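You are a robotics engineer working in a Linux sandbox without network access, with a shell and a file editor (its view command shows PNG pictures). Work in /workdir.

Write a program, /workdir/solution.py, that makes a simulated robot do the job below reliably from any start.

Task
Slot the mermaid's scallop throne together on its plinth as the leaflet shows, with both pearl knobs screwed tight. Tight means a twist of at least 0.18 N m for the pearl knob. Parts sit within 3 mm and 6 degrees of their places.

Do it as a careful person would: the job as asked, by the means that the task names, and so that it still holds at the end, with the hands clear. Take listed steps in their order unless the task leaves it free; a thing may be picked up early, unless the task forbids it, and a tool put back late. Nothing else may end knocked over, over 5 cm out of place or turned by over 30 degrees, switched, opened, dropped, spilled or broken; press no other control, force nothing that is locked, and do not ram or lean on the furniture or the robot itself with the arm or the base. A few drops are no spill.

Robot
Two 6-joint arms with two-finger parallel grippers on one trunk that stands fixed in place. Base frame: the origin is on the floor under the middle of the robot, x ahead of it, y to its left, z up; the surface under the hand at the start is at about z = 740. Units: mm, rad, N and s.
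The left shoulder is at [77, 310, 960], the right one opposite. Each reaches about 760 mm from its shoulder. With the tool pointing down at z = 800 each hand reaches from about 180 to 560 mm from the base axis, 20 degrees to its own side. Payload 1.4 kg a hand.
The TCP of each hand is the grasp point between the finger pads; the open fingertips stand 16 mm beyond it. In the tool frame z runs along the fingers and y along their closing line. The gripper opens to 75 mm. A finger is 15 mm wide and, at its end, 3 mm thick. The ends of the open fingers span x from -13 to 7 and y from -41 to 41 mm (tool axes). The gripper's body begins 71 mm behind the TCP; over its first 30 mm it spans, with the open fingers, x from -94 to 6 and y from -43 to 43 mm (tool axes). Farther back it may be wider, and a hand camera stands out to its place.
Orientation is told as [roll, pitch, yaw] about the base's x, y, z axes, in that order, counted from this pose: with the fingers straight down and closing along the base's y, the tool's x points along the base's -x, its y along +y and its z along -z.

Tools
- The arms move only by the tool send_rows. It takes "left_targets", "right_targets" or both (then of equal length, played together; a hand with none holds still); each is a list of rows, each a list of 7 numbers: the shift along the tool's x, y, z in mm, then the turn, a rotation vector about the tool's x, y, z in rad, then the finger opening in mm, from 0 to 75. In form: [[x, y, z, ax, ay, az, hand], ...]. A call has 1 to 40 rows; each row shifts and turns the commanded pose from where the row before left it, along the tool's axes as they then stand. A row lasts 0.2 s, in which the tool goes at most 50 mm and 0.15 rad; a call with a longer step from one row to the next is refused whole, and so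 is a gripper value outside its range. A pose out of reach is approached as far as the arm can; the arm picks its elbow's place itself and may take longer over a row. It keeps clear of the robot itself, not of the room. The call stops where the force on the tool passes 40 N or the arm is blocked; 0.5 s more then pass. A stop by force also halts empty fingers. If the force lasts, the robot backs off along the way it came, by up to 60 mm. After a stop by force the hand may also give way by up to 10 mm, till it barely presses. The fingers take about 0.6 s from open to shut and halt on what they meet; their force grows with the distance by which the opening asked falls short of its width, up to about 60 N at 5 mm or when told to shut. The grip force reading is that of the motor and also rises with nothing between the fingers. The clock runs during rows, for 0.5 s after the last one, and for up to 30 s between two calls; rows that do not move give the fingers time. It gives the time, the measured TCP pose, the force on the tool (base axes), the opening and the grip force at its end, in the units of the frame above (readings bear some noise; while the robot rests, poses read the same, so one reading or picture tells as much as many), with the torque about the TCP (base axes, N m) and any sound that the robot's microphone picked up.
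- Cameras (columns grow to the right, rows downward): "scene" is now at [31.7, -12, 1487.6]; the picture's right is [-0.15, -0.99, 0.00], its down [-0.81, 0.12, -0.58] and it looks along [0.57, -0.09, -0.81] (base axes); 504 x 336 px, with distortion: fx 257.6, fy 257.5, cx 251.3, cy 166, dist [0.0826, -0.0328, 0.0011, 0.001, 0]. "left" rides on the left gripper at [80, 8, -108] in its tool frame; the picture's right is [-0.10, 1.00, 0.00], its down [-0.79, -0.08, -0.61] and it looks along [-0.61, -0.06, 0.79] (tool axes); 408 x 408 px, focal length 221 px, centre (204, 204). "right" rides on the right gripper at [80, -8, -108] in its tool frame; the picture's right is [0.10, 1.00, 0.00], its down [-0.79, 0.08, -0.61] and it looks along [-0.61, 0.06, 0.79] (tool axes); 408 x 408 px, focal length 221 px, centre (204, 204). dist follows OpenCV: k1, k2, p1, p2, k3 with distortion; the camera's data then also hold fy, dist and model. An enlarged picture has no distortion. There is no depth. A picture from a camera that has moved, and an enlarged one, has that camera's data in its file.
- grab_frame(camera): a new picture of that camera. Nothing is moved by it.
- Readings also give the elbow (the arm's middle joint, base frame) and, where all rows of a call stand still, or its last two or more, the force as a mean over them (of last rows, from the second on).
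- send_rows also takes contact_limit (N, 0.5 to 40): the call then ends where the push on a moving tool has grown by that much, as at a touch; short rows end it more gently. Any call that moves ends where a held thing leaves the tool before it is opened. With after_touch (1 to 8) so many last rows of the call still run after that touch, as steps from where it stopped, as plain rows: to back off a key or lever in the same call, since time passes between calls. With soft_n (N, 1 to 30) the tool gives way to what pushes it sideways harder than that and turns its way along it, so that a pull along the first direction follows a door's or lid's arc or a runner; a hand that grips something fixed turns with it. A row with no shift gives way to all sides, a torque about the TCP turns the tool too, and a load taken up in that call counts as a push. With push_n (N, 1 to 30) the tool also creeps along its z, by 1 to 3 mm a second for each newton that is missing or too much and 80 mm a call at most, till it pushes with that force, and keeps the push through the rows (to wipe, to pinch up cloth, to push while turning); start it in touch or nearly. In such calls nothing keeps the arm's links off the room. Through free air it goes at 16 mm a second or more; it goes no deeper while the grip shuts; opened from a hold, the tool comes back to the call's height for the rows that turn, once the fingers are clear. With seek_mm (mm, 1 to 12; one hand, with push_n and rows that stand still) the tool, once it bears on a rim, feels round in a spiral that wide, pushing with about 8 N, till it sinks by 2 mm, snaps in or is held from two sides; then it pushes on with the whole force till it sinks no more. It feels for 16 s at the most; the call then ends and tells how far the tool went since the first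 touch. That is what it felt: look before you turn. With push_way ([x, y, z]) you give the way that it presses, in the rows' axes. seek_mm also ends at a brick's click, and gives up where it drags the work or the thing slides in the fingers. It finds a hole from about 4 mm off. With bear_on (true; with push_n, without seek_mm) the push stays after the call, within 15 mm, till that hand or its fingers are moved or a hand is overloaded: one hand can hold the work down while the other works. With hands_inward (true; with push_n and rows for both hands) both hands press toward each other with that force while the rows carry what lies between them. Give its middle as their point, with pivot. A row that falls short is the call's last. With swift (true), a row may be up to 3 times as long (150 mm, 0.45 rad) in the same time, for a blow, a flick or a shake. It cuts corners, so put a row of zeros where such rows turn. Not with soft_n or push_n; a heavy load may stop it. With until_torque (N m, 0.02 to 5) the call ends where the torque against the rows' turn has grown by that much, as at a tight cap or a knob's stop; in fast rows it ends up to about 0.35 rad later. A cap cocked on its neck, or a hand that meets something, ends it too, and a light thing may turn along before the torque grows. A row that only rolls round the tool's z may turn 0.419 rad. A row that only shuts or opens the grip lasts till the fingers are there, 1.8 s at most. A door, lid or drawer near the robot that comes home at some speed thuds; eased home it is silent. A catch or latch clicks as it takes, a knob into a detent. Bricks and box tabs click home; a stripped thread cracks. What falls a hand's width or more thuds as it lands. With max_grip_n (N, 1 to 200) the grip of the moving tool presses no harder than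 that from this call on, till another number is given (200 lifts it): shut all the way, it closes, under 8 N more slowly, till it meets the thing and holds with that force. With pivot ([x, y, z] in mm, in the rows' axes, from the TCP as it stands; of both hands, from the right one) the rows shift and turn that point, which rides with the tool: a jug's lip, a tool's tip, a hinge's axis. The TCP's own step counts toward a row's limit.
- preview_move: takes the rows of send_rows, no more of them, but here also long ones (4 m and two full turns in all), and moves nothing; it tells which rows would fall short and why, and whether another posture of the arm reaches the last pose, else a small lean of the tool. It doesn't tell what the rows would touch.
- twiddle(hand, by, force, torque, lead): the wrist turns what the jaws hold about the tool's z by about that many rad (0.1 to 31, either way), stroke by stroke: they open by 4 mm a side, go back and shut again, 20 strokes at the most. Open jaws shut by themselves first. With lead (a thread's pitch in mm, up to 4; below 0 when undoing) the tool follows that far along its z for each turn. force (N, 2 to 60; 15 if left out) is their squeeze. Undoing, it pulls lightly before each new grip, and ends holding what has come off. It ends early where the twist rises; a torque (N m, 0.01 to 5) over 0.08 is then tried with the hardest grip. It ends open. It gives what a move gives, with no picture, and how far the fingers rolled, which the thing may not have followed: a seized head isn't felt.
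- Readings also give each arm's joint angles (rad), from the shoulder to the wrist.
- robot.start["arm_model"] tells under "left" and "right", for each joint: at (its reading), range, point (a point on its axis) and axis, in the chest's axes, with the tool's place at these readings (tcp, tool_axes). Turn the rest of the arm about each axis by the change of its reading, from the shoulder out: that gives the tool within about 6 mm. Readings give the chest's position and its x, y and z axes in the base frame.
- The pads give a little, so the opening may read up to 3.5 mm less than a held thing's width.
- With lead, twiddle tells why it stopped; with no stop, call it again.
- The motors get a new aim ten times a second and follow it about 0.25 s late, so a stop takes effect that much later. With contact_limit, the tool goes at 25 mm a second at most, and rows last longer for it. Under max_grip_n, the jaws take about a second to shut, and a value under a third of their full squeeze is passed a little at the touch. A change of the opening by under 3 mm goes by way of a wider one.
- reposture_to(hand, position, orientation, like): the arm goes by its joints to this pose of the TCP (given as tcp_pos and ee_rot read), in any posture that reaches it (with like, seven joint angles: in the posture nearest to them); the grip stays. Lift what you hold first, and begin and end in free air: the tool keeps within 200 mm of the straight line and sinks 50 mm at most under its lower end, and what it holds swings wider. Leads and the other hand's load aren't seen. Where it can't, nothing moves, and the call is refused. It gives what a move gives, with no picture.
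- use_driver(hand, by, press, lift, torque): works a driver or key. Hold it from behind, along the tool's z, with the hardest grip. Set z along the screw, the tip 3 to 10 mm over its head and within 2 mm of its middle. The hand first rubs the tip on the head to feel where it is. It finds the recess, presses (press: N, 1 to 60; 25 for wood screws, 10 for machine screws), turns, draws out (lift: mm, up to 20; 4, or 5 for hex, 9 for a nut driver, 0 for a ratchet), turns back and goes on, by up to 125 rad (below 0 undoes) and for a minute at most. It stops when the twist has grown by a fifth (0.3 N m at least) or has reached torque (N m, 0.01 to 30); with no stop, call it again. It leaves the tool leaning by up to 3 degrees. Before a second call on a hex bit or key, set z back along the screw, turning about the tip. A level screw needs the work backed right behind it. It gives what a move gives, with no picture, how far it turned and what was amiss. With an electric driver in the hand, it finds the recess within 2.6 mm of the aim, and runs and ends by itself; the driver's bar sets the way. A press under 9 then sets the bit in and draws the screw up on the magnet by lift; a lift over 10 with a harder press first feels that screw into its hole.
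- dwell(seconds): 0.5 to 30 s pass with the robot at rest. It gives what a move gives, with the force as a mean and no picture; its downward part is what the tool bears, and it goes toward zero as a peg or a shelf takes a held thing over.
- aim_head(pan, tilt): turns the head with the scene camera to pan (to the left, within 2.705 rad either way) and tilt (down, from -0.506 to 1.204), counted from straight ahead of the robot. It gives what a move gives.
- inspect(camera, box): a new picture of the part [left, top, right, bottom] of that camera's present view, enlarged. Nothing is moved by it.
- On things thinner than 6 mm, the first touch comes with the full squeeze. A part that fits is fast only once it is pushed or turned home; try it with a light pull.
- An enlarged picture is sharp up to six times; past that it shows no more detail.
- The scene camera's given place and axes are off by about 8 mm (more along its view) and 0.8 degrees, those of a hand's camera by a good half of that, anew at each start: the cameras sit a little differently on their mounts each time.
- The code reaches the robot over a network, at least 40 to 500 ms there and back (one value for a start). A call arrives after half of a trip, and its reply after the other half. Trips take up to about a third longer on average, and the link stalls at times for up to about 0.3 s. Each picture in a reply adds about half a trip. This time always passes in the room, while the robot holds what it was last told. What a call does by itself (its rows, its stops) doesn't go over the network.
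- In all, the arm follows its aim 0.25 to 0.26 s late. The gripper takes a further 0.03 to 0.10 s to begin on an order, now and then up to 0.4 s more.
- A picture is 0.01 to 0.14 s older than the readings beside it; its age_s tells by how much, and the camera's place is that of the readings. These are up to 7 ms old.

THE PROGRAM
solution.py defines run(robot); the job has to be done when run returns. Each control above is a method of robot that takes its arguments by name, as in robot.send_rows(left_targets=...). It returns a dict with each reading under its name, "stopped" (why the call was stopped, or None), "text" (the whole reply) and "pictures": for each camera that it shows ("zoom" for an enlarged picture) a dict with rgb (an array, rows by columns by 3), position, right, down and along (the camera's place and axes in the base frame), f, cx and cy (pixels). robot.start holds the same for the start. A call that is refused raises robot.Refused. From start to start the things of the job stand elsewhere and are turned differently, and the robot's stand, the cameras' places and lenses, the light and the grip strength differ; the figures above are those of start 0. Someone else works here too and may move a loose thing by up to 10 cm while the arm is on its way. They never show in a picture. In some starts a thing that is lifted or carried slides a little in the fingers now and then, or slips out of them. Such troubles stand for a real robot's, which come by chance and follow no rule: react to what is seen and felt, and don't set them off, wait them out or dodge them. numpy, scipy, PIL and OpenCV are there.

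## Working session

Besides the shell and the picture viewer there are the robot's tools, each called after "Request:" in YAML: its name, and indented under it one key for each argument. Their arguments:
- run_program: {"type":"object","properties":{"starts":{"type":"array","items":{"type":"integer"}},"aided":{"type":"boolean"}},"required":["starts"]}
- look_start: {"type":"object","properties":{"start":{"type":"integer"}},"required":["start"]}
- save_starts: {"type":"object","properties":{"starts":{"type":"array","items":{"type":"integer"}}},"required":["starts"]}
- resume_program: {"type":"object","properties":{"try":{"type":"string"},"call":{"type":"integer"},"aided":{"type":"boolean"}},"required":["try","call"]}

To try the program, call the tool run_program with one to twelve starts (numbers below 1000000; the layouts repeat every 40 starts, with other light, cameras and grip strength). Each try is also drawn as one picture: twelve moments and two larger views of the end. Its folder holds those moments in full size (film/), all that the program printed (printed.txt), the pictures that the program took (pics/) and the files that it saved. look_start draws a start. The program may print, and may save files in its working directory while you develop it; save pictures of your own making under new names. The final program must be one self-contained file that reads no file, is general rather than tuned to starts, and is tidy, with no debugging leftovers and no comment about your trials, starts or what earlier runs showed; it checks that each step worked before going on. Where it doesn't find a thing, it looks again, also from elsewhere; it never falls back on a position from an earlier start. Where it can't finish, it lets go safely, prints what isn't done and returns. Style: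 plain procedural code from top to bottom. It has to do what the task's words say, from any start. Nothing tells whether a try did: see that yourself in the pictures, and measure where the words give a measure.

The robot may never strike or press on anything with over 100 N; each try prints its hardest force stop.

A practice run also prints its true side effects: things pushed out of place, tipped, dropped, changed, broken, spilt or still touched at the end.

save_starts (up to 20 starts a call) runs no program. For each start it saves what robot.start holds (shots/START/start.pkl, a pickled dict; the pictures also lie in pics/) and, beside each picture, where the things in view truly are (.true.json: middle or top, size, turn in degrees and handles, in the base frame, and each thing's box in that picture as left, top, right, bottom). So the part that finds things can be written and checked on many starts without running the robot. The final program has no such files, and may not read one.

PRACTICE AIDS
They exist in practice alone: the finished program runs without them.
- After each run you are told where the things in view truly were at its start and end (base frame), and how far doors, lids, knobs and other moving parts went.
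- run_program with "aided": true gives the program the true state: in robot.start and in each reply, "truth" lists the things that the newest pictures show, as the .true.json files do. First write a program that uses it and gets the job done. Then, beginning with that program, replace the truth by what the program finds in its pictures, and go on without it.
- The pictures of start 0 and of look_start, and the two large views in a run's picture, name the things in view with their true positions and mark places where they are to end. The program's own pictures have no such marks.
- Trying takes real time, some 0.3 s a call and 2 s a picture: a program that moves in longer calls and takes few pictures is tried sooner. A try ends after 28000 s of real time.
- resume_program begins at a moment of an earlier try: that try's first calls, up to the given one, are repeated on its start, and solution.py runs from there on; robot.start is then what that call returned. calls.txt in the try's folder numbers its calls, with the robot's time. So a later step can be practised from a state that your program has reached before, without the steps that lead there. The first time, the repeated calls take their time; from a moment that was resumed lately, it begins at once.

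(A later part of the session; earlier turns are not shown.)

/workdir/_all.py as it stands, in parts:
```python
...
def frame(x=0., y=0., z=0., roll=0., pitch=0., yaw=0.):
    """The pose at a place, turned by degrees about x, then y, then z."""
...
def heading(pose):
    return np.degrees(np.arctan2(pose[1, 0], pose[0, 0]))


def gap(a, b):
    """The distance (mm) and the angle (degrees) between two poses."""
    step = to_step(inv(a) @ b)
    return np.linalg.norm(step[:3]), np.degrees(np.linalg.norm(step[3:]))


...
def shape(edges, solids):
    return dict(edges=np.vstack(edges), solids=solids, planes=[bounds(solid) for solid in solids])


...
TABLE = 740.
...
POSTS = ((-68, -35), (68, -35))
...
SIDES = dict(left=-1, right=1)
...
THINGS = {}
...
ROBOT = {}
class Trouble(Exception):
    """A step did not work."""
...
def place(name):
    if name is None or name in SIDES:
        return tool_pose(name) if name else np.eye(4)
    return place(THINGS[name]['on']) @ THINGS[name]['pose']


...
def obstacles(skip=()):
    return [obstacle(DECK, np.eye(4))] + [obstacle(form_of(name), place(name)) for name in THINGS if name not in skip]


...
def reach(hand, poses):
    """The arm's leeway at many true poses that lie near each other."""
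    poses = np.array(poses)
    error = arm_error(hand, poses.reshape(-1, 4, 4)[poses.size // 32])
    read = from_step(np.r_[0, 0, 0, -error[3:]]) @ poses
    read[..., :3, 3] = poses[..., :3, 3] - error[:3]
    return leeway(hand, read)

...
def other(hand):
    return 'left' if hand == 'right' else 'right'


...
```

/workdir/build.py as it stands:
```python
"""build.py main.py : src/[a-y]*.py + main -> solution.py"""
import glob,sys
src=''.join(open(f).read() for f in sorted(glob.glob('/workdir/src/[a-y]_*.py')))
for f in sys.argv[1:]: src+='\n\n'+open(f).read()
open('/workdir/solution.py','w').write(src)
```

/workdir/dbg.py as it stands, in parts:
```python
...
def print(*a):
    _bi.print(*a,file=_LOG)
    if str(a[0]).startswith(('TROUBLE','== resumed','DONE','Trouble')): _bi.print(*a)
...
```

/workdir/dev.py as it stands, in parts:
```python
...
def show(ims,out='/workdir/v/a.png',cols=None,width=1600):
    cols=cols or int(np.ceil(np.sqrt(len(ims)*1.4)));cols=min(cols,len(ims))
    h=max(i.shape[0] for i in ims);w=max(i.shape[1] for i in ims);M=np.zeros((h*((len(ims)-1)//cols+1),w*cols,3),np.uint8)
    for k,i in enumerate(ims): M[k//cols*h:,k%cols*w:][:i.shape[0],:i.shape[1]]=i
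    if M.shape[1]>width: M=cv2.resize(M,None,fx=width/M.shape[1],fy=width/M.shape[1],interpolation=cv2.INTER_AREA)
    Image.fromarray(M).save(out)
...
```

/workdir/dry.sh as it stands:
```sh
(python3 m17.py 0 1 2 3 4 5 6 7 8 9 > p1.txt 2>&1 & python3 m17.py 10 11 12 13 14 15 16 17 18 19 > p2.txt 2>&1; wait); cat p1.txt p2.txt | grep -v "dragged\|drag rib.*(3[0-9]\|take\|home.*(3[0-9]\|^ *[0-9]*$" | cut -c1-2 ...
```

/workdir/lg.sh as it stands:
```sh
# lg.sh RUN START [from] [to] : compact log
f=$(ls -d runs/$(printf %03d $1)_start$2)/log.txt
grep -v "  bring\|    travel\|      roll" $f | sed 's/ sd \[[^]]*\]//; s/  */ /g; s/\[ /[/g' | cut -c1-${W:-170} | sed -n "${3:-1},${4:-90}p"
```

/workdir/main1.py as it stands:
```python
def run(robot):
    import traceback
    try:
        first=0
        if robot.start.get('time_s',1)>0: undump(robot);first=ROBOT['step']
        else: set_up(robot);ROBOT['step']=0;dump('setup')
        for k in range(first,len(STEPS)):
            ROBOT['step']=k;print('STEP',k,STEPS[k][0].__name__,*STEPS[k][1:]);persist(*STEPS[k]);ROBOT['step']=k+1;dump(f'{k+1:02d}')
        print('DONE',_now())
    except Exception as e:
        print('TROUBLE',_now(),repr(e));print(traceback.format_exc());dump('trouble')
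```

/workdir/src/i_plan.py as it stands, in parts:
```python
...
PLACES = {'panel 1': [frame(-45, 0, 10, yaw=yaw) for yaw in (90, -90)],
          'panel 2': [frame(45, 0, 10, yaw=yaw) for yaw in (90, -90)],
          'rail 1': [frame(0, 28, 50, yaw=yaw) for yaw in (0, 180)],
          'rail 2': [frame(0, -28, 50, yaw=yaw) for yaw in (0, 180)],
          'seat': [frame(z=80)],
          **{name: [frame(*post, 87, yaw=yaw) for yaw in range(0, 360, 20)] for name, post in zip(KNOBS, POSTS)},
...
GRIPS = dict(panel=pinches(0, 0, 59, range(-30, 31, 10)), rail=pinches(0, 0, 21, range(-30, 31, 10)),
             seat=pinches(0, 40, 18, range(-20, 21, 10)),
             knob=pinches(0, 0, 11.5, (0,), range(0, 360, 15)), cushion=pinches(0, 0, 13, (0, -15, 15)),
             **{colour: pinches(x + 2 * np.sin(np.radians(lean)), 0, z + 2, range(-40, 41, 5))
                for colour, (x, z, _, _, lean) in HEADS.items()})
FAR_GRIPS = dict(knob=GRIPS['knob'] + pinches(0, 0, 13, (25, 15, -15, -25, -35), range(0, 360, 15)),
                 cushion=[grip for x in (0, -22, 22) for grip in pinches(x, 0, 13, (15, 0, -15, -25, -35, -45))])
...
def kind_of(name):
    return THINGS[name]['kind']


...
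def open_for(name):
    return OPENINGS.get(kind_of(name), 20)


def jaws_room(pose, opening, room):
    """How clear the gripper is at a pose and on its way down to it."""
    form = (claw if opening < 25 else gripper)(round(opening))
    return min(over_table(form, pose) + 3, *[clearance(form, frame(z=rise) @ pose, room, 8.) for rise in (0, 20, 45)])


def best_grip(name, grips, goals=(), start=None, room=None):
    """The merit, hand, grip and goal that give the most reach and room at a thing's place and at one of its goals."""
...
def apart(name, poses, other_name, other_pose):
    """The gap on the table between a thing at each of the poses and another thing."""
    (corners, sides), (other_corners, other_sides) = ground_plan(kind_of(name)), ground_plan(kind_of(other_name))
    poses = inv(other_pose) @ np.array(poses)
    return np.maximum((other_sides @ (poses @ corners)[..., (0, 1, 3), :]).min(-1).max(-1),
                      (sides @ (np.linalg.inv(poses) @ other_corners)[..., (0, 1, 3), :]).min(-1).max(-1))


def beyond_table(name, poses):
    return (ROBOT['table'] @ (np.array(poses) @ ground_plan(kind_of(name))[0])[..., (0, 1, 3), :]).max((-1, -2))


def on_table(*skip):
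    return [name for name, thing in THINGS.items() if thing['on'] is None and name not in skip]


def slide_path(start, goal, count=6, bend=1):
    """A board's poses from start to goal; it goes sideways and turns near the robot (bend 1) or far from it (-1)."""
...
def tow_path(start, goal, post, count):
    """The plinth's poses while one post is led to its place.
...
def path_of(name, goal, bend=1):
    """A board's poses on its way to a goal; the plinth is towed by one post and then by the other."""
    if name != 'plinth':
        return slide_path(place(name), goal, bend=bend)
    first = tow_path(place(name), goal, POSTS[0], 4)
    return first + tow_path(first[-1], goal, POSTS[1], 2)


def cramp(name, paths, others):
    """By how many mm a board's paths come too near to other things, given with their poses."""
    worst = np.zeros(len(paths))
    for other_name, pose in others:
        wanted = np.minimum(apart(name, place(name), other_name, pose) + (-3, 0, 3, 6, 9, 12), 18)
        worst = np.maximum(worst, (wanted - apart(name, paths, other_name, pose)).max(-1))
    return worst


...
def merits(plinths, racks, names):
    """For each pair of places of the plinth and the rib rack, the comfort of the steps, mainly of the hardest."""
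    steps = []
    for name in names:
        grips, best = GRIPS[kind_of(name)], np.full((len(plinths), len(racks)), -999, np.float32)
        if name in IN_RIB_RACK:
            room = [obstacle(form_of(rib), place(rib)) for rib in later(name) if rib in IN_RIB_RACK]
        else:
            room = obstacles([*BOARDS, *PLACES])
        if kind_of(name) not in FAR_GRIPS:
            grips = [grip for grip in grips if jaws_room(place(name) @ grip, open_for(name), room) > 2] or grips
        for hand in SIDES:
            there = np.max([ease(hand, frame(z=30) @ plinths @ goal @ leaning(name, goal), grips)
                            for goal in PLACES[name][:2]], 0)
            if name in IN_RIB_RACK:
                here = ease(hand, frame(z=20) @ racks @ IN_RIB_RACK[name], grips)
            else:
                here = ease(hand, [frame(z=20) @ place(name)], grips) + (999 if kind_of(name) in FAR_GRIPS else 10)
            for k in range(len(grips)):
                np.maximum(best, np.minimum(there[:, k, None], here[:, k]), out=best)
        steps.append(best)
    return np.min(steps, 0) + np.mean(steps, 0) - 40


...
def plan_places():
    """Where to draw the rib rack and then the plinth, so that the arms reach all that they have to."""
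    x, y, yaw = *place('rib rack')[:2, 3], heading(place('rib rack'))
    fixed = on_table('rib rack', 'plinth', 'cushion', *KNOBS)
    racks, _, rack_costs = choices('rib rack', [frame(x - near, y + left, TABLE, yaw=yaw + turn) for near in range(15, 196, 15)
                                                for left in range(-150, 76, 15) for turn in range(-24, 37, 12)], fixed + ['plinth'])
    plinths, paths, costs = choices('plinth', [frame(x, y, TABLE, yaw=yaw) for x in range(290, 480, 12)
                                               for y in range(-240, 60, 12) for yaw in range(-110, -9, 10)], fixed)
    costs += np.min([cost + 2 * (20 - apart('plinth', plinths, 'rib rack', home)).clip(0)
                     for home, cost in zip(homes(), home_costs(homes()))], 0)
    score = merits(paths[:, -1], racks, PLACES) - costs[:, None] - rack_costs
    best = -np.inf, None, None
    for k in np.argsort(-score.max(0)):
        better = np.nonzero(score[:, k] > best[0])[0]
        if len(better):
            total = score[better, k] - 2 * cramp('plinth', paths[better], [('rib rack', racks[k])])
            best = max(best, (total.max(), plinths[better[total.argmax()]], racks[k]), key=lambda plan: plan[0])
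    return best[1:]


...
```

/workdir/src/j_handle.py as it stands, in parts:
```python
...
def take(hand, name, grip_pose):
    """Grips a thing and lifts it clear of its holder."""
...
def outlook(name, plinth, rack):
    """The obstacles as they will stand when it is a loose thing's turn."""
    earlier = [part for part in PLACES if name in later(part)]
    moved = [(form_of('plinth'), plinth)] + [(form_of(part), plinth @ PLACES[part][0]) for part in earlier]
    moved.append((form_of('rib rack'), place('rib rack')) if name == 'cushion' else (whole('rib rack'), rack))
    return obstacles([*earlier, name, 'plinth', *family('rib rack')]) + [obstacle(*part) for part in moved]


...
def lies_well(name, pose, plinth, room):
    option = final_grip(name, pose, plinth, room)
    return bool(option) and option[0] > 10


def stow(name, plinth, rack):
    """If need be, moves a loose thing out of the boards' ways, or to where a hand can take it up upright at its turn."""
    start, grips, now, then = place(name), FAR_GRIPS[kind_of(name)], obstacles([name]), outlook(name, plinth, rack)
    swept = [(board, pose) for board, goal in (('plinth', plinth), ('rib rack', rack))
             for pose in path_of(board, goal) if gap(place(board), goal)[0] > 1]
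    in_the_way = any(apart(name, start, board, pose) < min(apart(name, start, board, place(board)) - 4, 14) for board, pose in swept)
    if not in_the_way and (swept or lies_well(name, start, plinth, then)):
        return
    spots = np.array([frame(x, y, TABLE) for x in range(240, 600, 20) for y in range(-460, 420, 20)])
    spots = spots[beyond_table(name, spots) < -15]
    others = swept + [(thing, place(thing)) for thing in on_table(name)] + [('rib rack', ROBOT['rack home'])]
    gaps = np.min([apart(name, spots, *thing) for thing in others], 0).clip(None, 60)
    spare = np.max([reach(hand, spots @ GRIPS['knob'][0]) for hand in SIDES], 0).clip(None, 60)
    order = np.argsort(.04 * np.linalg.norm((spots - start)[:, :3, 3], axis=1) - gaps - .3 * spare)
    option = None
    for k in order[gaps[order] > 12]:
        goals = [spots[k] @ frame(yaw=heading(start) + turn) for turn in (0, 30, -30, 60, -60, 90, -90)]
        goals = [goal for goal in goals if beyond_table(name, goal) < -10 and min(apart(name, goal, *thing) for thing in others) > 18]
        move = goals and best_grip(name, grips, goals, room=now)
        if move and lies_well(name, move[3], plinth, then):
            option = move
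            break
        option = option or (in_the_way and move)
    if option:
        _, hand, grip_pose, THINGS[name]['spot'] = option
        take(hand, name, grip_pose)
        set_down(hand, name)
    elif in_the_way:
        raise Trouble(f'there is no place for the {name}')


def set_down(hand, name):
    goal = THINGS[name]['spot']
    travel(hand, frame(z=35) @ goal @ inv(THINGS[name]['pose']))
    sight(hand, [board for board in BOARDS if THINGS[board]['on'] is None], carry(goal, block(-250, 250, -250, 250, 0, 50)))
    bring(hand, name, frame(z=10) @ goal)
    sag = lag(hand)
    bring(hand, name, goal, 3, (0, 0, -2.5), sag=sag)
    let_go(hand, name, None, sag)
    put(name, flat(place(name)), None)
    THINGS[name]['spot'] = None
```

```bash
cd /workdir; python3 - <<'E'
import re
p='src/i_plan.py';s=open(p).read()
s=s.replace('''    """A board's poses on its way to a goal; the plinth is towed by one post and then by the other."""
    if name != 'plinth':
        return slide_path(place(name), goal, bend=bend)
    first = tow_path(place(name), goal, POSTS[0], 4)
    return first + tow_path(first[-1], goal, POSTS[1], 2)
''','''    """A board's poses on its way to a goal; the plinth is towed by its posts in turn."""
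    if name != 'plinth':
        return slide_path(place(name), goal, bend=bend)
    poses = [place(name)]
    for post, count in zip(POSTS * 2, (4, 2, 1)):
        poses += tow_path(poses[-1], goal, post, count)
    return poses[1:]
''')
s=s.replace("+ (-3, 0, 3, 6, 9, 12), 18)","+ np.linspace(-3, 12, paths.shape[1]), 18)")
open(p,'w').write(s)
p='src/j_handle.py';s=open(p).read()
old=s[s.index("def stow("):s.index("def set_down(")]
new='''def stow(name, plinth, rack):
    """If need be, moves a loose thing out of the boards' ways, or to where a hand can take it up upright at its turn."""
    start, now, then = place(name), obstacles([name]), outlook(name, plinth, rack)
    swept = [(board, pose) for board, goal in (('plinth', plinth), ('rib rack', rack))
             for pose in path_of(board, goal) if gap(place(board), goal)[0] > 1]
    in_the_way = any(apart(name, start, board, pose) < min(apart(name, start, board, place(board)) - 4, 14) for board, pose in swept)
    if not in_the_way and lies_well(name, start, plinth, then):
        return
    grips = [grip for grip in FAR_GRIPS[kind_of(name)] if max(reach(hand, [frame(z=20) @ start @ grip])[0] for hand in SIDES) > 6
             and jaws_room(start @ grip, open_for(name), now) > 1]
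    spots = np.array([frame(x, y, TABLE) for x in range(240, 600, 20) for y in range(-460, 420, 20)])
    spots = spots[beyond_table(name, spots) < -15]
    others = swept + [(thing, place(thing)) for thing in on_table(name)] + [('rib rack', ROBOT['rack home'])]
    gaps = np.min([apart(name, spots, *thing) for thing in others], 0).clip(None, 60)
    spare = np.max([reach(hand, spots @ GRIPS['knob'][0]) for hand in SIDES], 0).clip(None, 60)
    order = np.argsort(.04 * np.linalg.norm((spots - start)[:, :3, 3], axis=1) - gaps - .3 * spare)
    option, weighed = None, 0
    for k in order[gaps[order] > 12]:
        goals = [spots[k] @ frame(yaw=heading(start) + turn) for turn in (0, 30, -30, 60, -60, 90, -90)]
        goals = [goal for goal in goals if beyond_table(name, goal) < -10 and min(apart(name, goal, *thing) for thing in others) > 18]
        move = goals and grips and best_grip(name, grips, goals, room=now)
        if move and lies_well(name, move[3], plinth, then):
            option = move
            break
        option, weighed = option or (in_the_way and move), weighed + bool(move)
        if weighed > 15:
            break
    if option:
        _, hand, grip_pose, THINGS[name]['spot'] = option
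        take(hand, name, grip_pose)
        set_down(hand, name)
    elif in_the_way:
        raise Trouble(f'there is no place for the {name}')


'''
s=s.replace(old,new)
open(p,'w').write(s)
E
time sh dry.sh
```

```text
0 [398.  12.] -70 [-75.  45.] 0
   drag plinth (36, 'right', 0)[394.6    8.55] -74
   purple 1,15,l,30 orange 1,12,l,30 cushion,14,r,15 15
1 [350.   0.] -10 [-60.  15.] 0
   drag plinth (36, 'right', 0)[342.13 -62.67] -59
   drag plinth (36, 'right', 0)[371.84  19.48] -32
   drag plinth (36, 'right', 0)[352.24  -9.19] -17
2 [422. -60.] -10 [-135.   60.] 0
   drag plinth (36, 'right', 0)[ 411.22 -127.07] -63
   drag plinth (36, 'right', 0)[446.72 -38.89] -35
   drag plinth (36, 'right', 0)[424.41 -70.17] -18
   drag plinth (36, 'right', 0)[424.32 -57.09] -13
   home [27. 24.] 1 (np.float64(25.888415297483633), 'left')
   purple 1,14,l,40 orange 1,11,l,35 16
3 [302.   0.] -30 [0. 0.] 0
   drag plinth (36, 'right', 0)[287.02 -41.9 ] -64
   drag plinth (37, 'right', 0)[318.53   8.02] -44
   drag plinth (37, 'left', 0)[301.49  -5.9 ] -34
4 [362. -36.] -10 [-90.   0.] 0
   drag plinth (36, 'right', 0)[360.07 -86.81] -49
   drag plinth (36, 'right', 0)[377.53 -20.7 ] -26
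   drag plinth (37, 'right', 0)[363.8  -42.92] -15
5 [374. -36.] -10 [-105.   15.] 0
   drag plinth (35, 'right', 0)[367.35 -96.62] -57
   drag plinth (36, 'right', 0)[394.61 -17.26] -31
   drag plinth (37, 'right', 0)[376.16 -44.77] -17
6 [ 338. -132.] -90 [-90. -15.] -24
   drag plinth (36, 'right', 0)[ 343.69 -128.75] -85
   yellow 1,8,r,15 27
7 [338.   0.] -10 [-60.  15.] 0
   drag plinth (36, 'right', 0)[328.77 -64.81] -61
   drag plinth (36, 'right', 0)[361.19  20.27] -33
   drag plinth (36, 'left', 0)[340.32  -9.66] -17
8 [ 350. -168.] -90 [-75.  15.] -24
   drag plinth (37, 'right', 0)[ 354.93 -165.23] -86
   home [27. 16.] 1 (np.float64(20.38142497573746), 'left')
   orange 1,15,r,25 pink 1,1,l,40 cushion,14,r,15 23
   plate rack [-24. -12.] (np.float64(26.832815729997492), np.float64(0.0))
9 [362.  24.] -20 [-60.  45.] 12
   drag plinth (36, 'right', 0)[351.51 -25.31] -58
   drag plinth (36, 'right', 0)[379.73  36.26] -36
   drag plinth (37, 'left', 0)[362.56  17.06] -25
10 [314. -24.] -60 [0. 0.] 0
   drag plinth (37, 'right', 0)[307.89 -32.22] -68
   drag plinth (37, 'right', 0)[317.61 -23.91] -63
11 [338.  12.] -10 [-75.  30.] 0
   drag plinth (36, 'right', 0)[332.45 -46.63] -55
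   drag plinth (36, 'right', 0)[357.48  30.02] -30
   drag plinth (36, 'right', 0)[340.09   3.63] -16
12 [362.  12.] -70 [-45.  15.] 0
   drag plinth (36, 'right', 0)[360.68  10.61] -71
   cushion,14,r,15 25
   plate rack [-24.   0.] (np.float64(23.99999999999999), np.float64(0.0))
13 [374.  12.] -70 [-60.  15.] 0
   drag plinth (36, 'right', 0)[372.93  10.87] -71
14 [386. -36.] -80 [-90.  30.] 0
   drag plinth (36, 'right', 0)[386. -36.] -80
   purple 1,17,l,35 orange 1,18,l,35 24
15 [386. -72.] -10 [-105.   30.] 12
   drag plinth (36, 'right', 0)[ 376.66 -136.98] -61
   drag plinth (36, 'right', 0)[409.3  -51.67] -33
   drag plinth (36, 'right', 0)[388.33 -81.7 ] -17
16 [338. -12.] -60 [0. 0.] 0
   drag plinth (36, 'right', 0)[322.1  -29.81] -78
   drag plinth (37, 'right', 0)[346.9  -12.09] -67
17 [302.  24.] -40 [0. 0.] 0
   drag plinth (36, 'left', 0)[283.48 -11.11] -70
   drag plinth (37, 'right', 0)[317.27  28.6 ] -52
   drag plinth (37, 'left', 0)[300.69  19.02] -44
18 [ 326. -132.] -80 [-45.   0.] -24
   drag plinth (37, 'right', 0)[ 326. -132.] -80
19 [398.   0.] -70 [-90.  60.] 0
   drag plinth (34, 'right', 15)[388.98  -8.31] -79
   drag plinth (36, 'right', 0)[402.33  -0.68] -73
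   home [27. 16.] -1 (np.float64(29.694232071112918), 'left')
   purple 1,9,l,30 orange 1,13,l,35 pink 1,16,l,40 19
real	3m58.849s
user	7m17.196s
sys	0m2.520s
```

```bash
cd /workdir; python3 - <<'E'
p='src/i_plan.py';s=open(p).read()
s=s.replace('''    score = merits(paths[:, -1], racks, PLACES)''','''    costs += [.22 * max(0, heading(plinth) + 55) for plinth in plinths]  # the head should see the ribs' faces
    score = merits(paths[:, -1], racks, PLACES)''')
open(p,'w').write(s)
E
python3 build.py dbg.py main1.py; python3 -c "import ast;ast.parse(open('solution.py').read())"; (python3 m17.py 2 3 | head -30)
```

```text
2 [ 422. -168.] -100 [-150.  -60.] 0
   take right knob 1 0 -> [ 340. -340.] -60
   take right knob 2 0 -> [ 320. -420.] -60
   drag rib rack (28, 'left', 30)[438.29  68.32] -99
   drag plinth (36, 'right', 0)[ 438.27 -160.78] -87
   drag plinth (37, 'right', 0)[ 417.09 -164.56] -96
   dragged
   home [17. 24.] 1 (np.float64(25.616100384687975), 'left')
   purple 2,NONE orange 1,NONE orange 2,NONE yellow 1,NONE yellow 2,11,r,5 pink 1,NONE cushion,NONE 18
3 [290. -24.] -60 [0. 0.] 0
   take left knob 1 25 -> [280. 180.] -90
   take left knob 2 15 -> [280. 280.] 0
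   take left cushion 15 -> [320. 340.] -7
   drag plinth (36, 'right', 0)[285.87 -29.81] -65
   dragged
   home [0. 0.] 1 (np.float64(36.043258884496666), 'left')
    24
```

```bash
cd /workdir; python3 - <<'E'
p='src/i_plan.py';s=open(p).read()
s=s.replace('''    return np.min(steps, 0) + np.mean(steps, 0) - 40
''','''    hardest = np.min(steps, 0)
    return hardest - 1.5 * (14 - hardest).clip(0) + np.mean(steps, 0) - 40
''')
open(p,'w').write(s)
E
time sh dry.sh
```

```text
0 [398.  12.] -70 [-75.  45.] 0
   drag plinth (36, 'right', 0)[394.6    8.55] -74
   purple 1,15,l,30 orange 1,12,l,30 cushion,14,r,15 20
1 [362. -24.] -60 [-75.   0.] 0
   drag plinth (36, 'right', 0)[356.52 -31.48] -67
2 [422. -60.] -10 [-135.   60.] 0
   drag plinth (36, 'right', 0)[ 411.22 -127.07] -63
   drag plinth (36, 'right', 0)[446.72 -38.89] -35
   drag plinth (36, 'right', 0)[424.41 -70.17] -18
   drag plinth (36, 'right', 0)[424.32 -57.09] -13
   home [27. 24.] 1 (np.float64(25.888415297483633), 'left')
   purple 1,14,l,40 orange 1,11,l,35 14
3 [290. -24.] -60 [0. 0.] 0
   drag plinth (36, 'right', 0)[285.87 -29.81] -65
4 [374. -36.] -70 [-90.  15.] 0
   drag plinth (36, 'right', 0)[374. -36.] -70
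   yellow 2,18,l,10 25
5 [386. -48.] -80 [-105.    0.] 0
   drag plinth (35, 'right', 0)[386. -48.] -80
   purple 1,15,l,40 orange 1,15,l,40 yellow 2,15,l,15 23
6 [ 338. -132.] -90 [-90. -15.] -24
   drag plinth (36, 'right', 0)[ 343.69 -128.75] -85
   yellow 1,8,r,15 32
7 [362. -12.] -70 [-60.   0.] 0
   drag plinth (36, 'right', 0)[356.58 -17.31] -76
8 [ 350. -168.] -90 [-75.  15.] -24
   drag plinth (37, 'right', 0)[ 354.93 -165.23] -86
   home [38. 16.] -1 (np.float64(21.076523630122047), 'left')
   orange 1,15,r,25 pink 1,16,r,40 cushion,14,r,15 25
   plate rack [-24. -12.] (np.float64(26.832815729997492), np.float64(0.0))
9 [362. -36.] -60 [-60.  45.] 12
   drag plinth (36, 'right', 0)[362. -36.] -60
10 [314. -24.] -60 [0. 0.] 0
   drag plinth (37, 'right', 0)[307.89 -32.22] -68
   drag plinth (37, 'right', 0)[317.61 -23.91] -63
11 [362.   0.] -70 [-75.  15.] 0
   drag plinth (36, 'right', 0)[362.   0.] -70
12 [362.  12.] -70 [-45.  15.] 0
   drag plinth (36, 'right', 0)[360.68  10.61] -71
   cushion,14,r,15 21
   plate rack [-24.   0.] (np.float64(23.99999999999999), np.float64(0.0))
13 [374.  12.] -70 [-60.  15.] 0
   drag plinth (36, 'right', 0)[372.93  10.87] -71
14 [386. -36.] -80 [-90.  30.] 0
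   drag plinth (36, 'right', 0)[386. -36.] -80
   purple 1,17,l,35 orange 1,18,l,35 24
15 [386. -24.] -80 [-90.  45.] 12
   drag plinth (36, 'right', 0)[386. -24.] -80
   orange 1,17,l,35 pink 1,16,l,35 21
16 [338. -12.] -60 [0. 0.] 0
   drag plinth (36, 'right', 0)[322.1  -29.81] -78
   drag plinth (37, 'right', 0)[346.9  -12.09] -67
17 [290.  12.] -50 [0. 0.] 0
   drag plinth (36, 'left', 0)[277.09  -8.7 ] -68
   drag plinth (37, 'right', 0)[298.97  13.48] -57
18 [ 326. -132.] -80 [-45.   0.] -24
   drag plinth (37, 'right', 0)[ 326. -132.] -80
19 [398.   0.] -70 [-90.  60.] 0
   drag plinth (34, 'right', 15)[388.98  -8.31] -79
   drag plinth (36, 'right', 0)[402.33  -0.68] -73
   home [27. 16.] -1 (np.float64(29.694232071112918), 'left')
   purple 1,9,l,30 orange 1,13,l,35 pink 1,16,l,40 16
real	3m55.338s
user	7m37.883s
sys	0m2.766s
```

```bash
cd /workdir; python3 build.py dbg.py main1.py
```

```text
(no output)
```

Request:
run_program:
  starts: [0,2,3,10]

```text
start 0: the program ran to its end; ended at 1559 s after 941 calls; force stops 0; side effects: th rib rack tipped; th rib is still touched; picture: runs/031_start0/film.png
truly, at the start (base frame, mm): throne plinth middle [508.0, -123.0, 789.0], turned -102.0 degrees; teal side panel middle [441.0, -441.0, 783.0], turned -110.0 degrees; blue cross rail middle [362.0, -412.0, 763.0], turned -110.0 degrees; teal side panel middle [480.0, -456.0, 783.0], turned -110.0 degrees; blue cross rail middle [401.0, -427.0, 763.0], turned -110.0 degrees; throne seat middle [426.0, -270.0, 751.0], turned -26.0 degrees; pink shell rib middle [580.0, 255.0, 808.0], turned -99.0 degrees; yellow shell rib middle [603.0, 131.0, 803.0], turned -99.0 degrees; yellow shell rib middle [479.0, 151.0, 803.0],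 turned -99.0 degrees; orange shell rib middle [535.0, 240.0, 792.0], turned -99.0 degrees; orange shell rib middle [618.0, 227.0, 792.0], turned -99.0 degrees; purple shell rib middle [562.0, 138.0, 780.0], turned -99.0 degrees; purple shell rib middle [494.0, 250.0, 780.0], turned -99.0 degrees; red velvet cushion middle [592.0, 18.0, 749.0], turned -7.0 degrees; pearl knob middle [422.0, 21.0, 752.0], turned 107.0 degrees; pearl knob middle [319.0, -160.0, 752.0], turned 179.0 degrees
truly, at the end (base frame, mm): throne plinth middle [323.0, -105.0, 789.0], turned -67.0 degrees; teal side panel middle [305.0, -64.0, 785.0], turned 23.0 degrees; teal side panel middle [341.0, -147.0, 785.0], turned 23.0 degrees; throne seat middle [323.0, -105.0, 831.0], turned -67.0 degrees; pink shell rib middle [393.0, 370.0, 766.0], turned 180.0 degrees; yellow shell rib middle [249.0, 370.0, 1080.0], turned 2.0 degrees; yellow shell rib middle [327.0, 304.0, 862.0], turned 169.0 degrees; orange shell rib middle [335.0, -30.0, 873.0], turned 113.0 degrees; orange shell rib middle [386.0, -147.0, 873.0], turned -67.0 degrees; purple shell rib middle [328.0, -14.0, 860.0], turned 113.0 degrees; purple shell rib middle [393.0, -164.0, 860.0], turned -67.0 degrees; red velvet cushion middle [504.0, -153.0, 749.0], turned -66.0 degrees; pearl knob middle [317.0, -181.0, 839.0], turned 171.0 degrees; pearl knob middle [264.0, -56.0, 839.0], turned 57.0 degrees; rib rack middle [413.0, 329.0, 848.0], turned 172.0 degrees; panel rack middle [421.0, -434.0, 748.0], turned -110.0 degrees
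Trouble: the left camera does not find the rib rack
Trouble: the left camera does not find the rib rack
Trouble: the plinth is not where it was
Trouble: the plinth is not found
Trouble: the plinth is not found
Trouble: the plinth is not found
Trouble: the plinth is not found
TROUBLE [1558s #941] Trouble('the attempts are used up')

start 2: the program ran to its end; ended at 1260 s after 741 calls; force stops 0; side effects: none; picture: runs/031_start2/film.png
truly, at the start (base frame, mm): throne plinth middle [522.0, -169.0, 789.0], turned -95.0 degrees; teal side panel middle [471.0, -482.0, 783.0], turned -110.0 degrees; blue cross rail middle [392.0, -452.0, 763.0], turned -110.0 degrees; teal side panel middle [510.0, -496.0, 783.0], turned -110.0 degrees; blue cross rail middle [431.0, -467.0, 763.0], turned -110.0 degrees; throne seat middle [506.0, -336.0, 751.0], turned -9.0 degrees; pink shell rib middle [615.0, 219.0, 808.0], turned -99.0 degrees; yellow shell rib middle [638.0, 96.0, 803.0], turned -99.0 degrees; yellow shell rib middle [514.0, 116.0, 803.0], turned -99.0 degrees; orange shell rib middle [571.0, 205.0, 792.0], turned -99.0 degrees; orange shell rib middle [654.0, 191.0, 792.0], turned -99.0 degrees; purple shell rib middle [597.0, 102.0, 780.0], turned -99.0 degrees; purple shell rib middle [530.0, 214.0, 780.0], turned -99.0 degrees; red velvet cushion middle [626.0, -17.0, 749.0], turned -9.0 degrees; pearl knob middle [411.0, 75.0, 752.0], turned 99.0 degrees; pearl knob middle [428.0, -35.0, 752.0], turned 153.0 degrees
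truly, at the end (base frame, mm): throne plinth middle [431.0, -54.0, 789.0], turned -38.0 degrees; teal side panel middle [396.0, -26.0, 785.0], turned -129.0 degrees; blue cross rail middle [448.0, -32.0, 805.0], turned -38.0 degrees; teal side panel middle [466.0, -82.0, 785.0], turned 52.0 degrees; blue cross rail middle [414.0, -76.0, 805.0], turned -38.0 degrees; throne seat middle [431.0, -53.0, 831.0], turned -38.0 degrees; pink shell rib middle [499.0, 260.0, 808.0], turned -103.0 degrees; yellow shell rib middle [517.0, 135.0, 803.0], turned -103.0 degrees; yellow shell rib middle [392.0, 164.0, 803.0], turned -103.0 degrees; orange shell rib middle [457.0, 248.0, 792.0], turned -103.0 degrees; orange shell rib middle [538.0, 229.0, 792.0], turned -103.0 degrees; purple shell rib middle [391.0, 29.0, 860.0], turned 142.0 degrees; purple shell rib middle [520.0, -72.0, 860.0], turned -38.0 degrees; red velvet cushion middle [373.0, -198.0, 749.0], turned -8.0 degrees; pearl knob middle [356.0, -39.0, 839.0], turned -138.0 degrees; pearl knob middle [463.0, -123.0, 839.0], turned 137.0 degrees
Trouble: the left camera does not find the rib rack
Trouble: the left arm was stopped on its way
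Trouble: the left arm was stopped on its way
Trouble: the left camera does not find the rib rack
Trouble: the left arm was stopped on its way
TROUBLE [1260s #741] Trouble('the attempts are used up')

start 3: the program ran to its end; ended at 1111 s after 627 calls; force stops 0; side effects: th rail is still touched; picture: runs/031_start3/film.png
truly, at the start (base frame, mm): throne plinth middle [395.0, -82.0, 789.0], turned -99.0 degrees; teal side panel middle [395.0, -403.0, 783.0], turned -91.0 degrees; blue cross rail middle [311.0, -402.0, 763.0], turned -91.0 degrees; teal side panel middle [437.0, -403.0, 783.0], turned -91.0 degrees; blue cross rail middle [353.0, -403.0, 763.0], turned -91.0 degrees; throne seat middle [368.0, -256.0, 751.0], turned -5.0 degrees; pink shell rib middle [486.0, 282.0, 808.0], turned -105.0 degrees; yellow shell rib middle [496.0, 157.0, 803.0], turned -105.0 degrees; yellow shell rib middle [374.0, 190.0, 803.0], turned -105.0 degrees; orange shell rib middle [440.0, 272.0, 792.0], turned -105.0 degrees; orange shell rib middle [521.0, 250.0, 792.0], turned -105.0 degrees; purple shell rib middle [455.0, 167.0, 780.0], turned -105.0 degrees; purple shell rib middle [400.0, 286.0, 780.0], turned -105.0 degrees; red velvet cushion middle [486.0, 53.0, 749.0], turned -7.0 degrees; pearl knob middle [221.0, -136.0, 752.0], turned 135.0 degrees; pearl knob middle [576.0, 116.0, 752.0], turned -105.0 degrees
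truly, at the end (base frame, mm): throne plinth middle [288.0, -27.0, 789.0], turned -64.0 degrees; teal side panel middle [268.0, 14.0, 785.0], turned 26.0 degrees; blue cross rail middle [311.0, -12.0, 844.0], turned 116.0 degrees; teal side panel middle [306.0, -65.0, 785.0], turned 26.0 degrees; throne seat middle [368.0, -256.0, 751.0], turned -5.0 degrees; pink shell rib middle [461.0, 293.0, 808.0], turned -108.0 degrees; yellow shell rib middle [464.0, 168.0, 803.0], turned -108.0 degrees; yellow shell rib middle [342.0, 208.0, 803.0], turned -108.0 degrees; orange shell rib middle [414.0, 286.0, 792.0], turned -108.0 degrees; orange shell rib middle [493.0, 260.0, 792.0], turned -108.0 degrees; purple shell rib middle [424.0, 181.0, 780.0], turned -108.0 degrees; purple shell rib middle [375.0, 302.0, 780.0], turned -108.0 degrees; red velvet cushion middle [543.0, -449.0, 749.0], turned -65.0 degrees; pearl knob middle [254.0, 183.0, 752.0], turned 164.0 degrees; pearl knob middle [271.0, 307.0, 752.0], turned -52.0 degrees; rib rack middle [417.0, 228.0, 751.0], turned -108.0 degrees
Trouble: the knob 1 is not where it was
Trouble: the rail 1 does not go in
Trouble: the rail 1 does not go in
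Trouble: the rail 1 does not go in
Trouble: the rail 1 does not go in
Trouble: the rail 1 does not go in
TROUBLE [1111s #627] Trouble('the attempts are used up')

start 10: the program ran to its end; ended at 813 s after 422 calls; force stops 0; side effects: th knob is still touched; picture: runs/031_start10/film.png
truly, at the start (base frame, mm): throne plinth middle [396.0, -95.0, 789.0], turned -89.0 degrees; teal side panel middle [451.0, -421.0, 783.0], turned -109.0 degrees; blue cross rail middle [371.0, -394.0, 763.0], turned -109.0 degrees; teal side panel middle [490.0, -435.0, 783.0], turned -109.0 degrees; blue cross rail middle [411.0, -408.0, 763.0], turned -109.0 degrees; throne seat middle [358.0, -261.0, 751.0], turned 1.0 degrees; pink shell rib middle [474.0, 290.0, 808.0], turned -99.0 degrees; yellow shell rib middle [497.0, 167.0, 803.0], turned -99.0 degrees; yellow shell rib middle [373.0, 187.0, 803.0], turned -99.0 degrees; orange shell rib middle [429.0, 275.0, 792.0], turned -99.0 degrees; purple shell rib middle [455.0, 173.0, 780.0], turned -99.0 degrees; purple shell rib middle [388.0, 285.0, 780.0], turned -99.0 degrees; red velvet cushion middle [486.0, 53.0, 749.0], turned -7.0 degrees; pearl knob middle [251.0, 0.0, 752.0], turned -21.0 degrees; pearl knob middle [305.0, 75.0, 752.0], turned -144.0 degrees; panel rack middle [431.0, -414.0, 748.0], turned -109.0 degrees
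truly, at the end (base frame, mm): throne plinth middle [311.0, -31.0, 789.0], turned -65.0 degrees; teal side panel middle [292.0, 9.0, 785.0], turned -155.0 degrees; teal side panel middle [330.0, -72.0, 785.0], turned 25.0 degrees; throne seat middle [311.0, -32.0, 831.0], turned -65.0 degrees; pink shell rib middle [474.0, 290.0, 808.0], turned -99.0 degrees; yellow shell rib middle [497.0, 167.0, 803.0], turned -99.0 degrees; yellow shell rib middle [373.0, 187.0, 803.0], turned -99.0 degrees; orange shell rib middle [429.0, 275.0, 792.0], turned -99.0 degrees; orange shell rib middle [512.0, 262.0, 792.0], turned -99.0 degrees; purple shell rib middle [455.0, 173.0, 780.0], turned -99.0 degrees; purple shell rib middle [388.0, 285.0, 780.0], turned -99.0 degrees; red velvet cushion middle [486.0, 53.0, 749.0], turned -7.0 degrees; pearl knob middle [250.0, 16.0, 840.0], turned -75.0 degrees; pearl knob middle [264.0, 385.0, 1117.0], turned -124.0 degrees; tail fabric middle [363.0, 429.0, 748.0], turned -13.0 degrees; panel rack middle [431.0, -414.0, 748.0], turned -109.0 degrees
Trouble: the left wrist has no room to turn the knob 2
Trouble: the left wrist has no room to turn the knob 2
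Trouble: the left wrist has no room to turn the knob 2
Trouble: the left wrist has no room to turn the knob 2
Trouble: the left wrist has no room to turn the knob 2
TROUBLE [812s #422] Trouble('the attempts are used up')
```

```bash
cd /workdir; sh lg.sh 31 0 1 400 | grep -v "spot \|remeasure\|in_hand\|gauged\|sight.*True\|wiggled\|at grip\|taken" | cut -c1-190 | head -120
```

```text
== state setup [34s #13] real 66
STEP 0 arrange
PLAN [386. 12.] -70.0 [-75. 45.] -98.71624268533101
TAKE [34s #13] knob 2 right tilt 0 reach [41.9]
TAKE [75s #28] cushion right tilt 45 reach [9.1]
 sight right False share [95] err [-4.5 8.2 2.7] [0.5 -2.7 0.1] o3
DRAG [108s #44] rib rack from [540.1 196.5] -99 to [459.5 247.1] -99
 dragged [145s #63] [470.6 235.3] -105 o5
DRAG [145s #63] rib rack from [470.6 235.3] -105 to [457.1 249.5] -92
 dragged [172s #77] [467.7 237.8] -101 o7
DRAG [172s #77] plinth from [502.3 -109.9] -102 to [386. 12.] -70
 dragged [204s #93] [385.9 11.6] -73 o8
== state 01 [204s #93] real 315
STEP 1 lay_ready cushion
TAKE [204s #93] cushion right tilt 35 reach [53.6]
 sight right False share [94] err [-4.6 7.7 2.2] [0.5 -2.6 -0.1] o9
== state 02 [236s #108] real 363
STEP 2 fit panel 1
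TAKE [236s #108] panel 1 right tilt 10 reach [60.3]
PLACED [283s #140] panel 1 [0.6 -0.2 -0.1] [0.1 -0.1 -0.1] 
== state 03 [283s #140] real 452
STEP 3 fit panel 2
TAKE [283s #140] panel 2 right tilt 0 reach [55.9]
PLACED [333s #169] panel 2 [0. -0.2 -0.2] [-0. -0.1 -0.3] 
== state 04 [333s #169] real 549
STEP 4 fit rail 1
TAKE [333s #169] rail 1 right tilt 10 reach [60.5]
PLACED [415s #214] rail 1 [-0.1 -0.5 -0. ] [-0.5 0.2 0.3] 
== state 05 [415s #214] real 701
STEP 5 fit rail 2
TAKE [415s #214] rail 2 right tilt 0 reach [69.4]
PLACED [468s #244] rail 2 [0.1 -0.5 -0.2] [-0.1 0.1 0. ] 
== state 06 [468s #244] real 777
STEP 6 fit seat
TAKE [468s #244] seat right tilt 10 reach [52.4]
 sight right False share [0] err [-6.6 15. 3.6] [1.7 -1.2 -0.5] o32
 sight right False share [0] err [-7.3 13. 2.4] [1.5 -1.4 -0.5] o34
 sight right False share [0] err [-9.4 13.3 4.9] [0.8 -1.5 -0.5] o37
 sight right False share [0] err [-7.8 13.7 4. ] [0.5 -1.6 -0.7] o40
PLACED [553s #302] seat [-0.6 0.9 -0. ] [-0.6 -0. -0. ] 
== state 07 [553s #302] real 930
STEP 7 fit knob 1
TAKE [553s #302] knob 1 right tilt 0 reach [95.6]
== state 08 [601s #327] real 1004
STEP 8 run_down knob 1
== state 09 [817s #456] real 1286
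STEP 9 fit knob 2
TAKE [817s #456] knob 2 right tilt 0 reach [81.9]
== state 10 [879s #501] real 1382
STEP 10 run_down knob 2
== state 11 [987s #547] real 1514
STEP 11 tighten knob 2
== state 12 [1059s #604] real 1669
STEP 12 tighten knob 1
== state 13 [1144s #667] real 1825
STEP 13 tighten knob 2
== state 14 [1172s #685] real 1857
STEP 14 check_seat
PLACED [1180s #688] seat [-0.3 0.9 0.1] [-0.2 0.1 0.1] 
== state 15 [1180s #688] real 1867
STEP 15 fit purple 1
TAKE [1180s #688] purple 1 left tilt 30 reach [16.5]
 sight left False share [49] err [-15. 9. -7.8] [0.9 3.3 2.3] o56
 FAIL approach the left camera does not find the rib rack share [49]
 FAIL take the left camera does not find the rib rack share [49]
Trouble: the left camera does not find the rib rack
LOOK [1187s #691]
== state trouble691 [1187s #691] real 1874
TAKE [1199s #699] purple 1 left tilt 30 reach [16.5]
 sight left False share [50] err [-15.1 8.9 -7.8] [0.9 3.3 2.3] o57
 FAIL approach the left camera does not find the rib rack share [50]
 FAIL take the left camera does not find the rib rack share [50]
Trouble: the left camera does not find the rib rack
LOOK [1206s #702]
== state trouble702 [1206s #702] real 1892
TAKE [1217s #710] purple 1 left tilt 30 reach [16.6]
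PLACED [1337s #797] purple 1 [0.3 -0.2 0.9] [-1.1 2.6 -0.8] 
== state 16 [1337s #797] real 2081
STEP 16 fit purple 2
TAKE [1337s #797] purple 2 left tilt 5 reach [50.8]
PLACED [1389s #827] purple 2 [0.4 0.2 0.9] [0.4 2.8 0.7] 
== state 17 [1389s #827] real 2151
STEP 17 fit orange 1
TAKE [1389s #827] orange 1 left tilt 30 reach [29.2]
PLACED [1460s #878] orange 1 [0. -0.1 -0.3] [-0.7 3. -0.2] 
== state 18 [1460s #878] real 2260
STEP 18 fit orange 2
TAKE [1460s #878] orange 2 left tilt 10 reach [74.]
PLACED [1513s #907] orange 2 [0.4 -0.1 0.2] [-0.3 2.7 -0.1] 
== state 19 [1513s #907] real 2332
```

View /workdir/runs/031_start0/film.png

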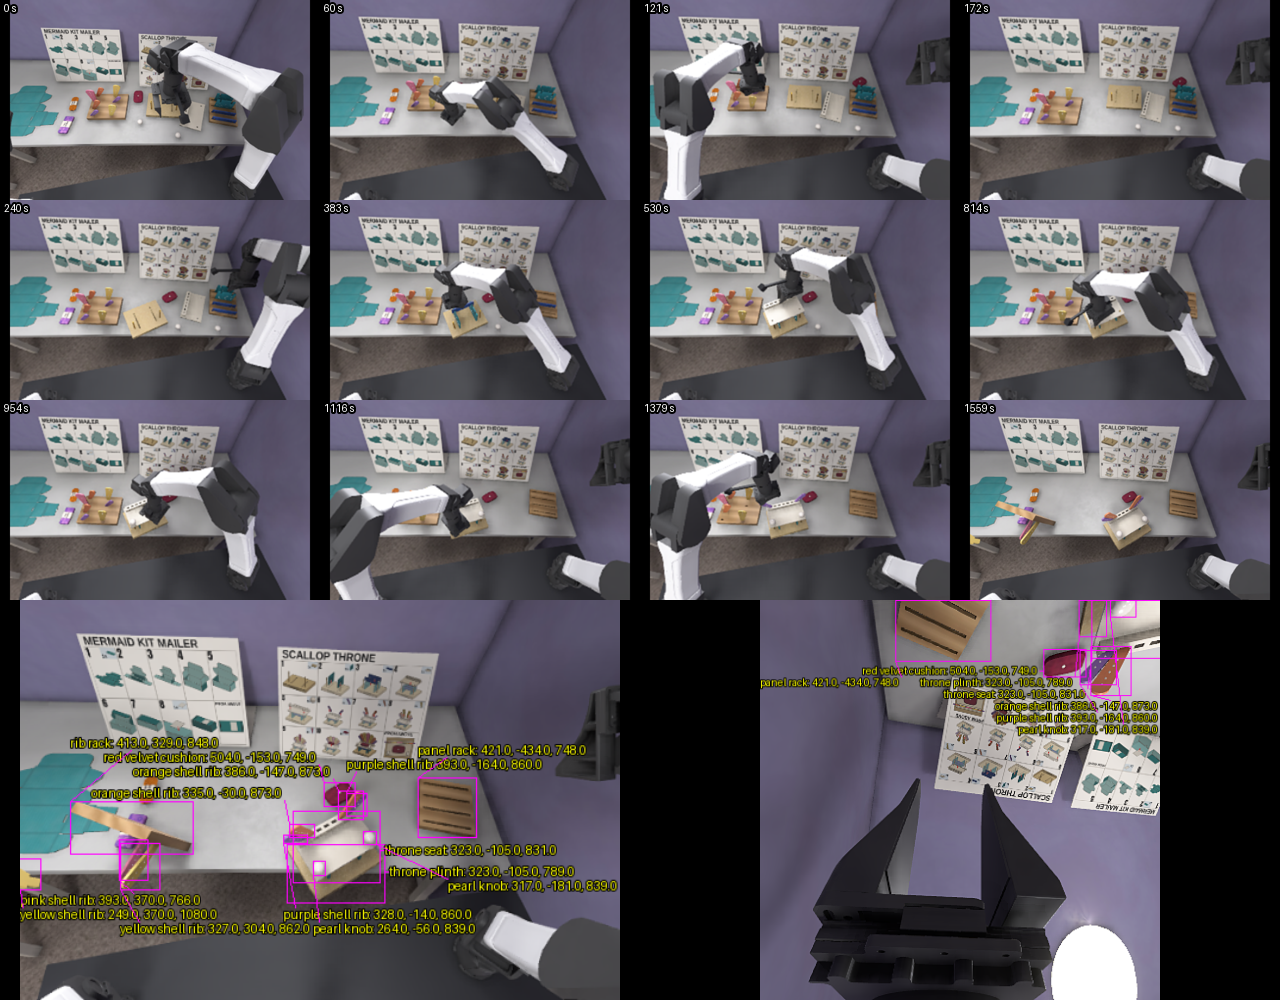

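```bash
cd /workdir; grep -n "STEP 19" runs/031_start0/log.txt; sed -n '/STEP 19/,$p' runs/031_start0/log.txt | sed 's/ sd \[[^]]*\]//; s/  */ /g' | cut -c1-220 | head -30; sed -n '905,930p' runs/031_start0/calls.txt | cut -c1-200
```

```text
817:STEP 19 fit yellow 1
STEP 19 fit yellow 1
TAKE [1513s #907] yellow 1 left tilt 30 reach [39.4]
 travel [1518s #908] left [-3.2 0.2 -1.5 -0.6 0.3 0. ]
 spot rib rack share [79] [467.6 237.8] -101.2
 sight left True share [61] err [-10.6 15.8 -2.5] [-0.1 3.6 1.9] 
 remeasure yellow 1 True share [65 90] [ 0.4 0.8 0.2 -3.4 0. 1.2] o85
 at grip [1523s #914] [ 1.2 -0.8 0.3 -0.2 -0. -0.2]
 taken [1526s #916] width 5.2
 travel [1530s #917] left [52.2 6.3 4.8 0.3 12.5 -1.2]
 FAIL spot the plinth is not where it was share [10]
 FAIL gauge the plinth is not where it was share [10]
Trouble: the plinth is not where it was
LOOK [1530s #918]
== state trouble918 [1530s #918] real 2354
 travel [1541s #922] left [ 6.2 0.2 -7.2 3.4 -0.8 -2.5]
Trouble: the plinth is not found
LOOK [1542s #926]
== state trouble926 [1542s #926] real 2386
Trouble: the plinth is not found
LOOK [1547s #931]
== state trouble931 [1547s #931] real 2399
 >> 932 send_rows None ['left hand out of reach, approached as far as the arm can: row 1 (row 1: joint 4 at its end (1 is at the shoulder); short by 6.0 mm and 0.035 rad)']
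Trouble: the plinth is not found
LOOK [1552s #936]
== state trouble936 [1552s #936] real 2411
 >> 938 send_rows None ['right hand out of reach, approached as far as the arm can: row 1 (row 1: joint 4 at its end (1 is at the shoulder); short by 6.0 mm and 0.017 rad)']
Trouble: the plinth is not found
TROUBLE [1558s #941] Trouble('the attempts are used up')
Traceback (most recent call last):
 File "solution.py", line 2085, in run
905 1513.3 s send_rows
906 1513.4 s inspect
907 1514.0 s inspect
908 1517.5 s send_rows
909 1517.6 s inspect
910 1518.1 s inspect
911 1519.6 s send_rows
912 1521.1 s send_rows
913 1522.1 s send_rows
914 1522.9 s send_rows
915 1524.2 s send_rows
916 1526.2 s send_rows
917 1529.9 s send_rows
918 1530.0 s inspect
919 1532.0 s send_rows
920 1533.0 s send_rows
921 1535.2 s send_rows
922 1540.7 s send_rows
923 1541.6 s send_rows
924 1541.7 s inspect
925 1541.9 s inspect
926 1542.0 s inspect
927 1546.1 s send_rows
928 1546.9 s send_rows
929 1547.0 s inspect
930 1547.1 s inspect
```

```bash
cd /workdir; ls runs/031_start0/ | head -30 | tr '\n' ' '; ls runs/031_start0/film | tr '\n' ' '; ls runs/031_start0/pics | tail -22 | tr '\n' ' '; python3 - <<'E'
from dev import *
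import glob
fs=sorted(glob.glob('runs/031_start0/pics/*.png'))[-16:]
print(fs)
fs=[f for f in fs if any(k in f for k in ('909','910','918','924'))] or fs[:4]
show([np.array(Image.open(f).convert('RGB')) for f in fs[:4]],cols=2)
E
```

```text
calls.txt chart699.jpg chart699.pkl chart7.jpg chart7.pkl chart710.jpg chart710.pkl chart926.jpg chart926.pkl chart931.jpg chart931.pkl chart936.jpg chart936.pkl chart941.jpg chart941.pkl film film.png log.txt o001_0.jpg o002_0.jpg o003_0.jpg o004_0.jpg o004_1.jpg o005_0.jpg o006_0.jpg o006_1.jpg o007_0.jpg o008_0.jpg o009_0.jpg o010_0.jpg 00_0s.png 01_60s.png 02_121s.png 03_172s.png 04_240s.png 05_383s.png 06_530s.png 07_814s.png 08_954s.png 09_1116s.png 10_1379s.png 11_1559s.png 983_zoom.json 983_zoom.png 984_zoom.json 984_zoom.png 985_zoom.json 985_zoom.png 988_zoom.json 988_zoom.png 989_zoom.json 989_zoom.png 990_zoom.json 990_zoom.png 993_zoom.json 993_zoom.png 994_zoom.json 994_zoom.png 995_zoom.json 995_zoom.png 998_zoom.json 998_zoom.png 999_zoom.json 999_zoom.png ['runs/031_start0/pics/964_zoom.png', 'runs/031_start0/pics/965_zoom.png', 'runs/031_start0/pics/967_zoom.png', 'runs/031_start0/pics/968_zoom.png', 'runs/031_start0/pics/976_zoom.png', 'runs/031_start0/pics/983_zoom.png', 'runs/031_start0/pics/984_zoom.png', 'runs/031_start0/pics/985_zoom.png', 'runs/031_start0/pics/988_zoom.png', 'runs/031_start0/pics/989_zoom.png', 'runs/031_start0/pics/990_zoom.png', 'runs/031_start0/pics/993_zoom.png', 'runs/031_start0/pics/994_zoom.png', 'runs/031_start0/pics/995_zoom.png', 'runs/031_start0/pics/998_zoom.png', 'runs/031_start0/pics/999_zoom.png']
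```

```bash
cd /workdir; python3 - <<'E'
from dev import *
fs=[f'runs/031_start0/pics/{k}_zoom.png' for k in (964,967,968,976)]
show([np.array(Image.open(f).convert('RGB')) for f in fs],cols=2)
E
```

```text
(no output)
```

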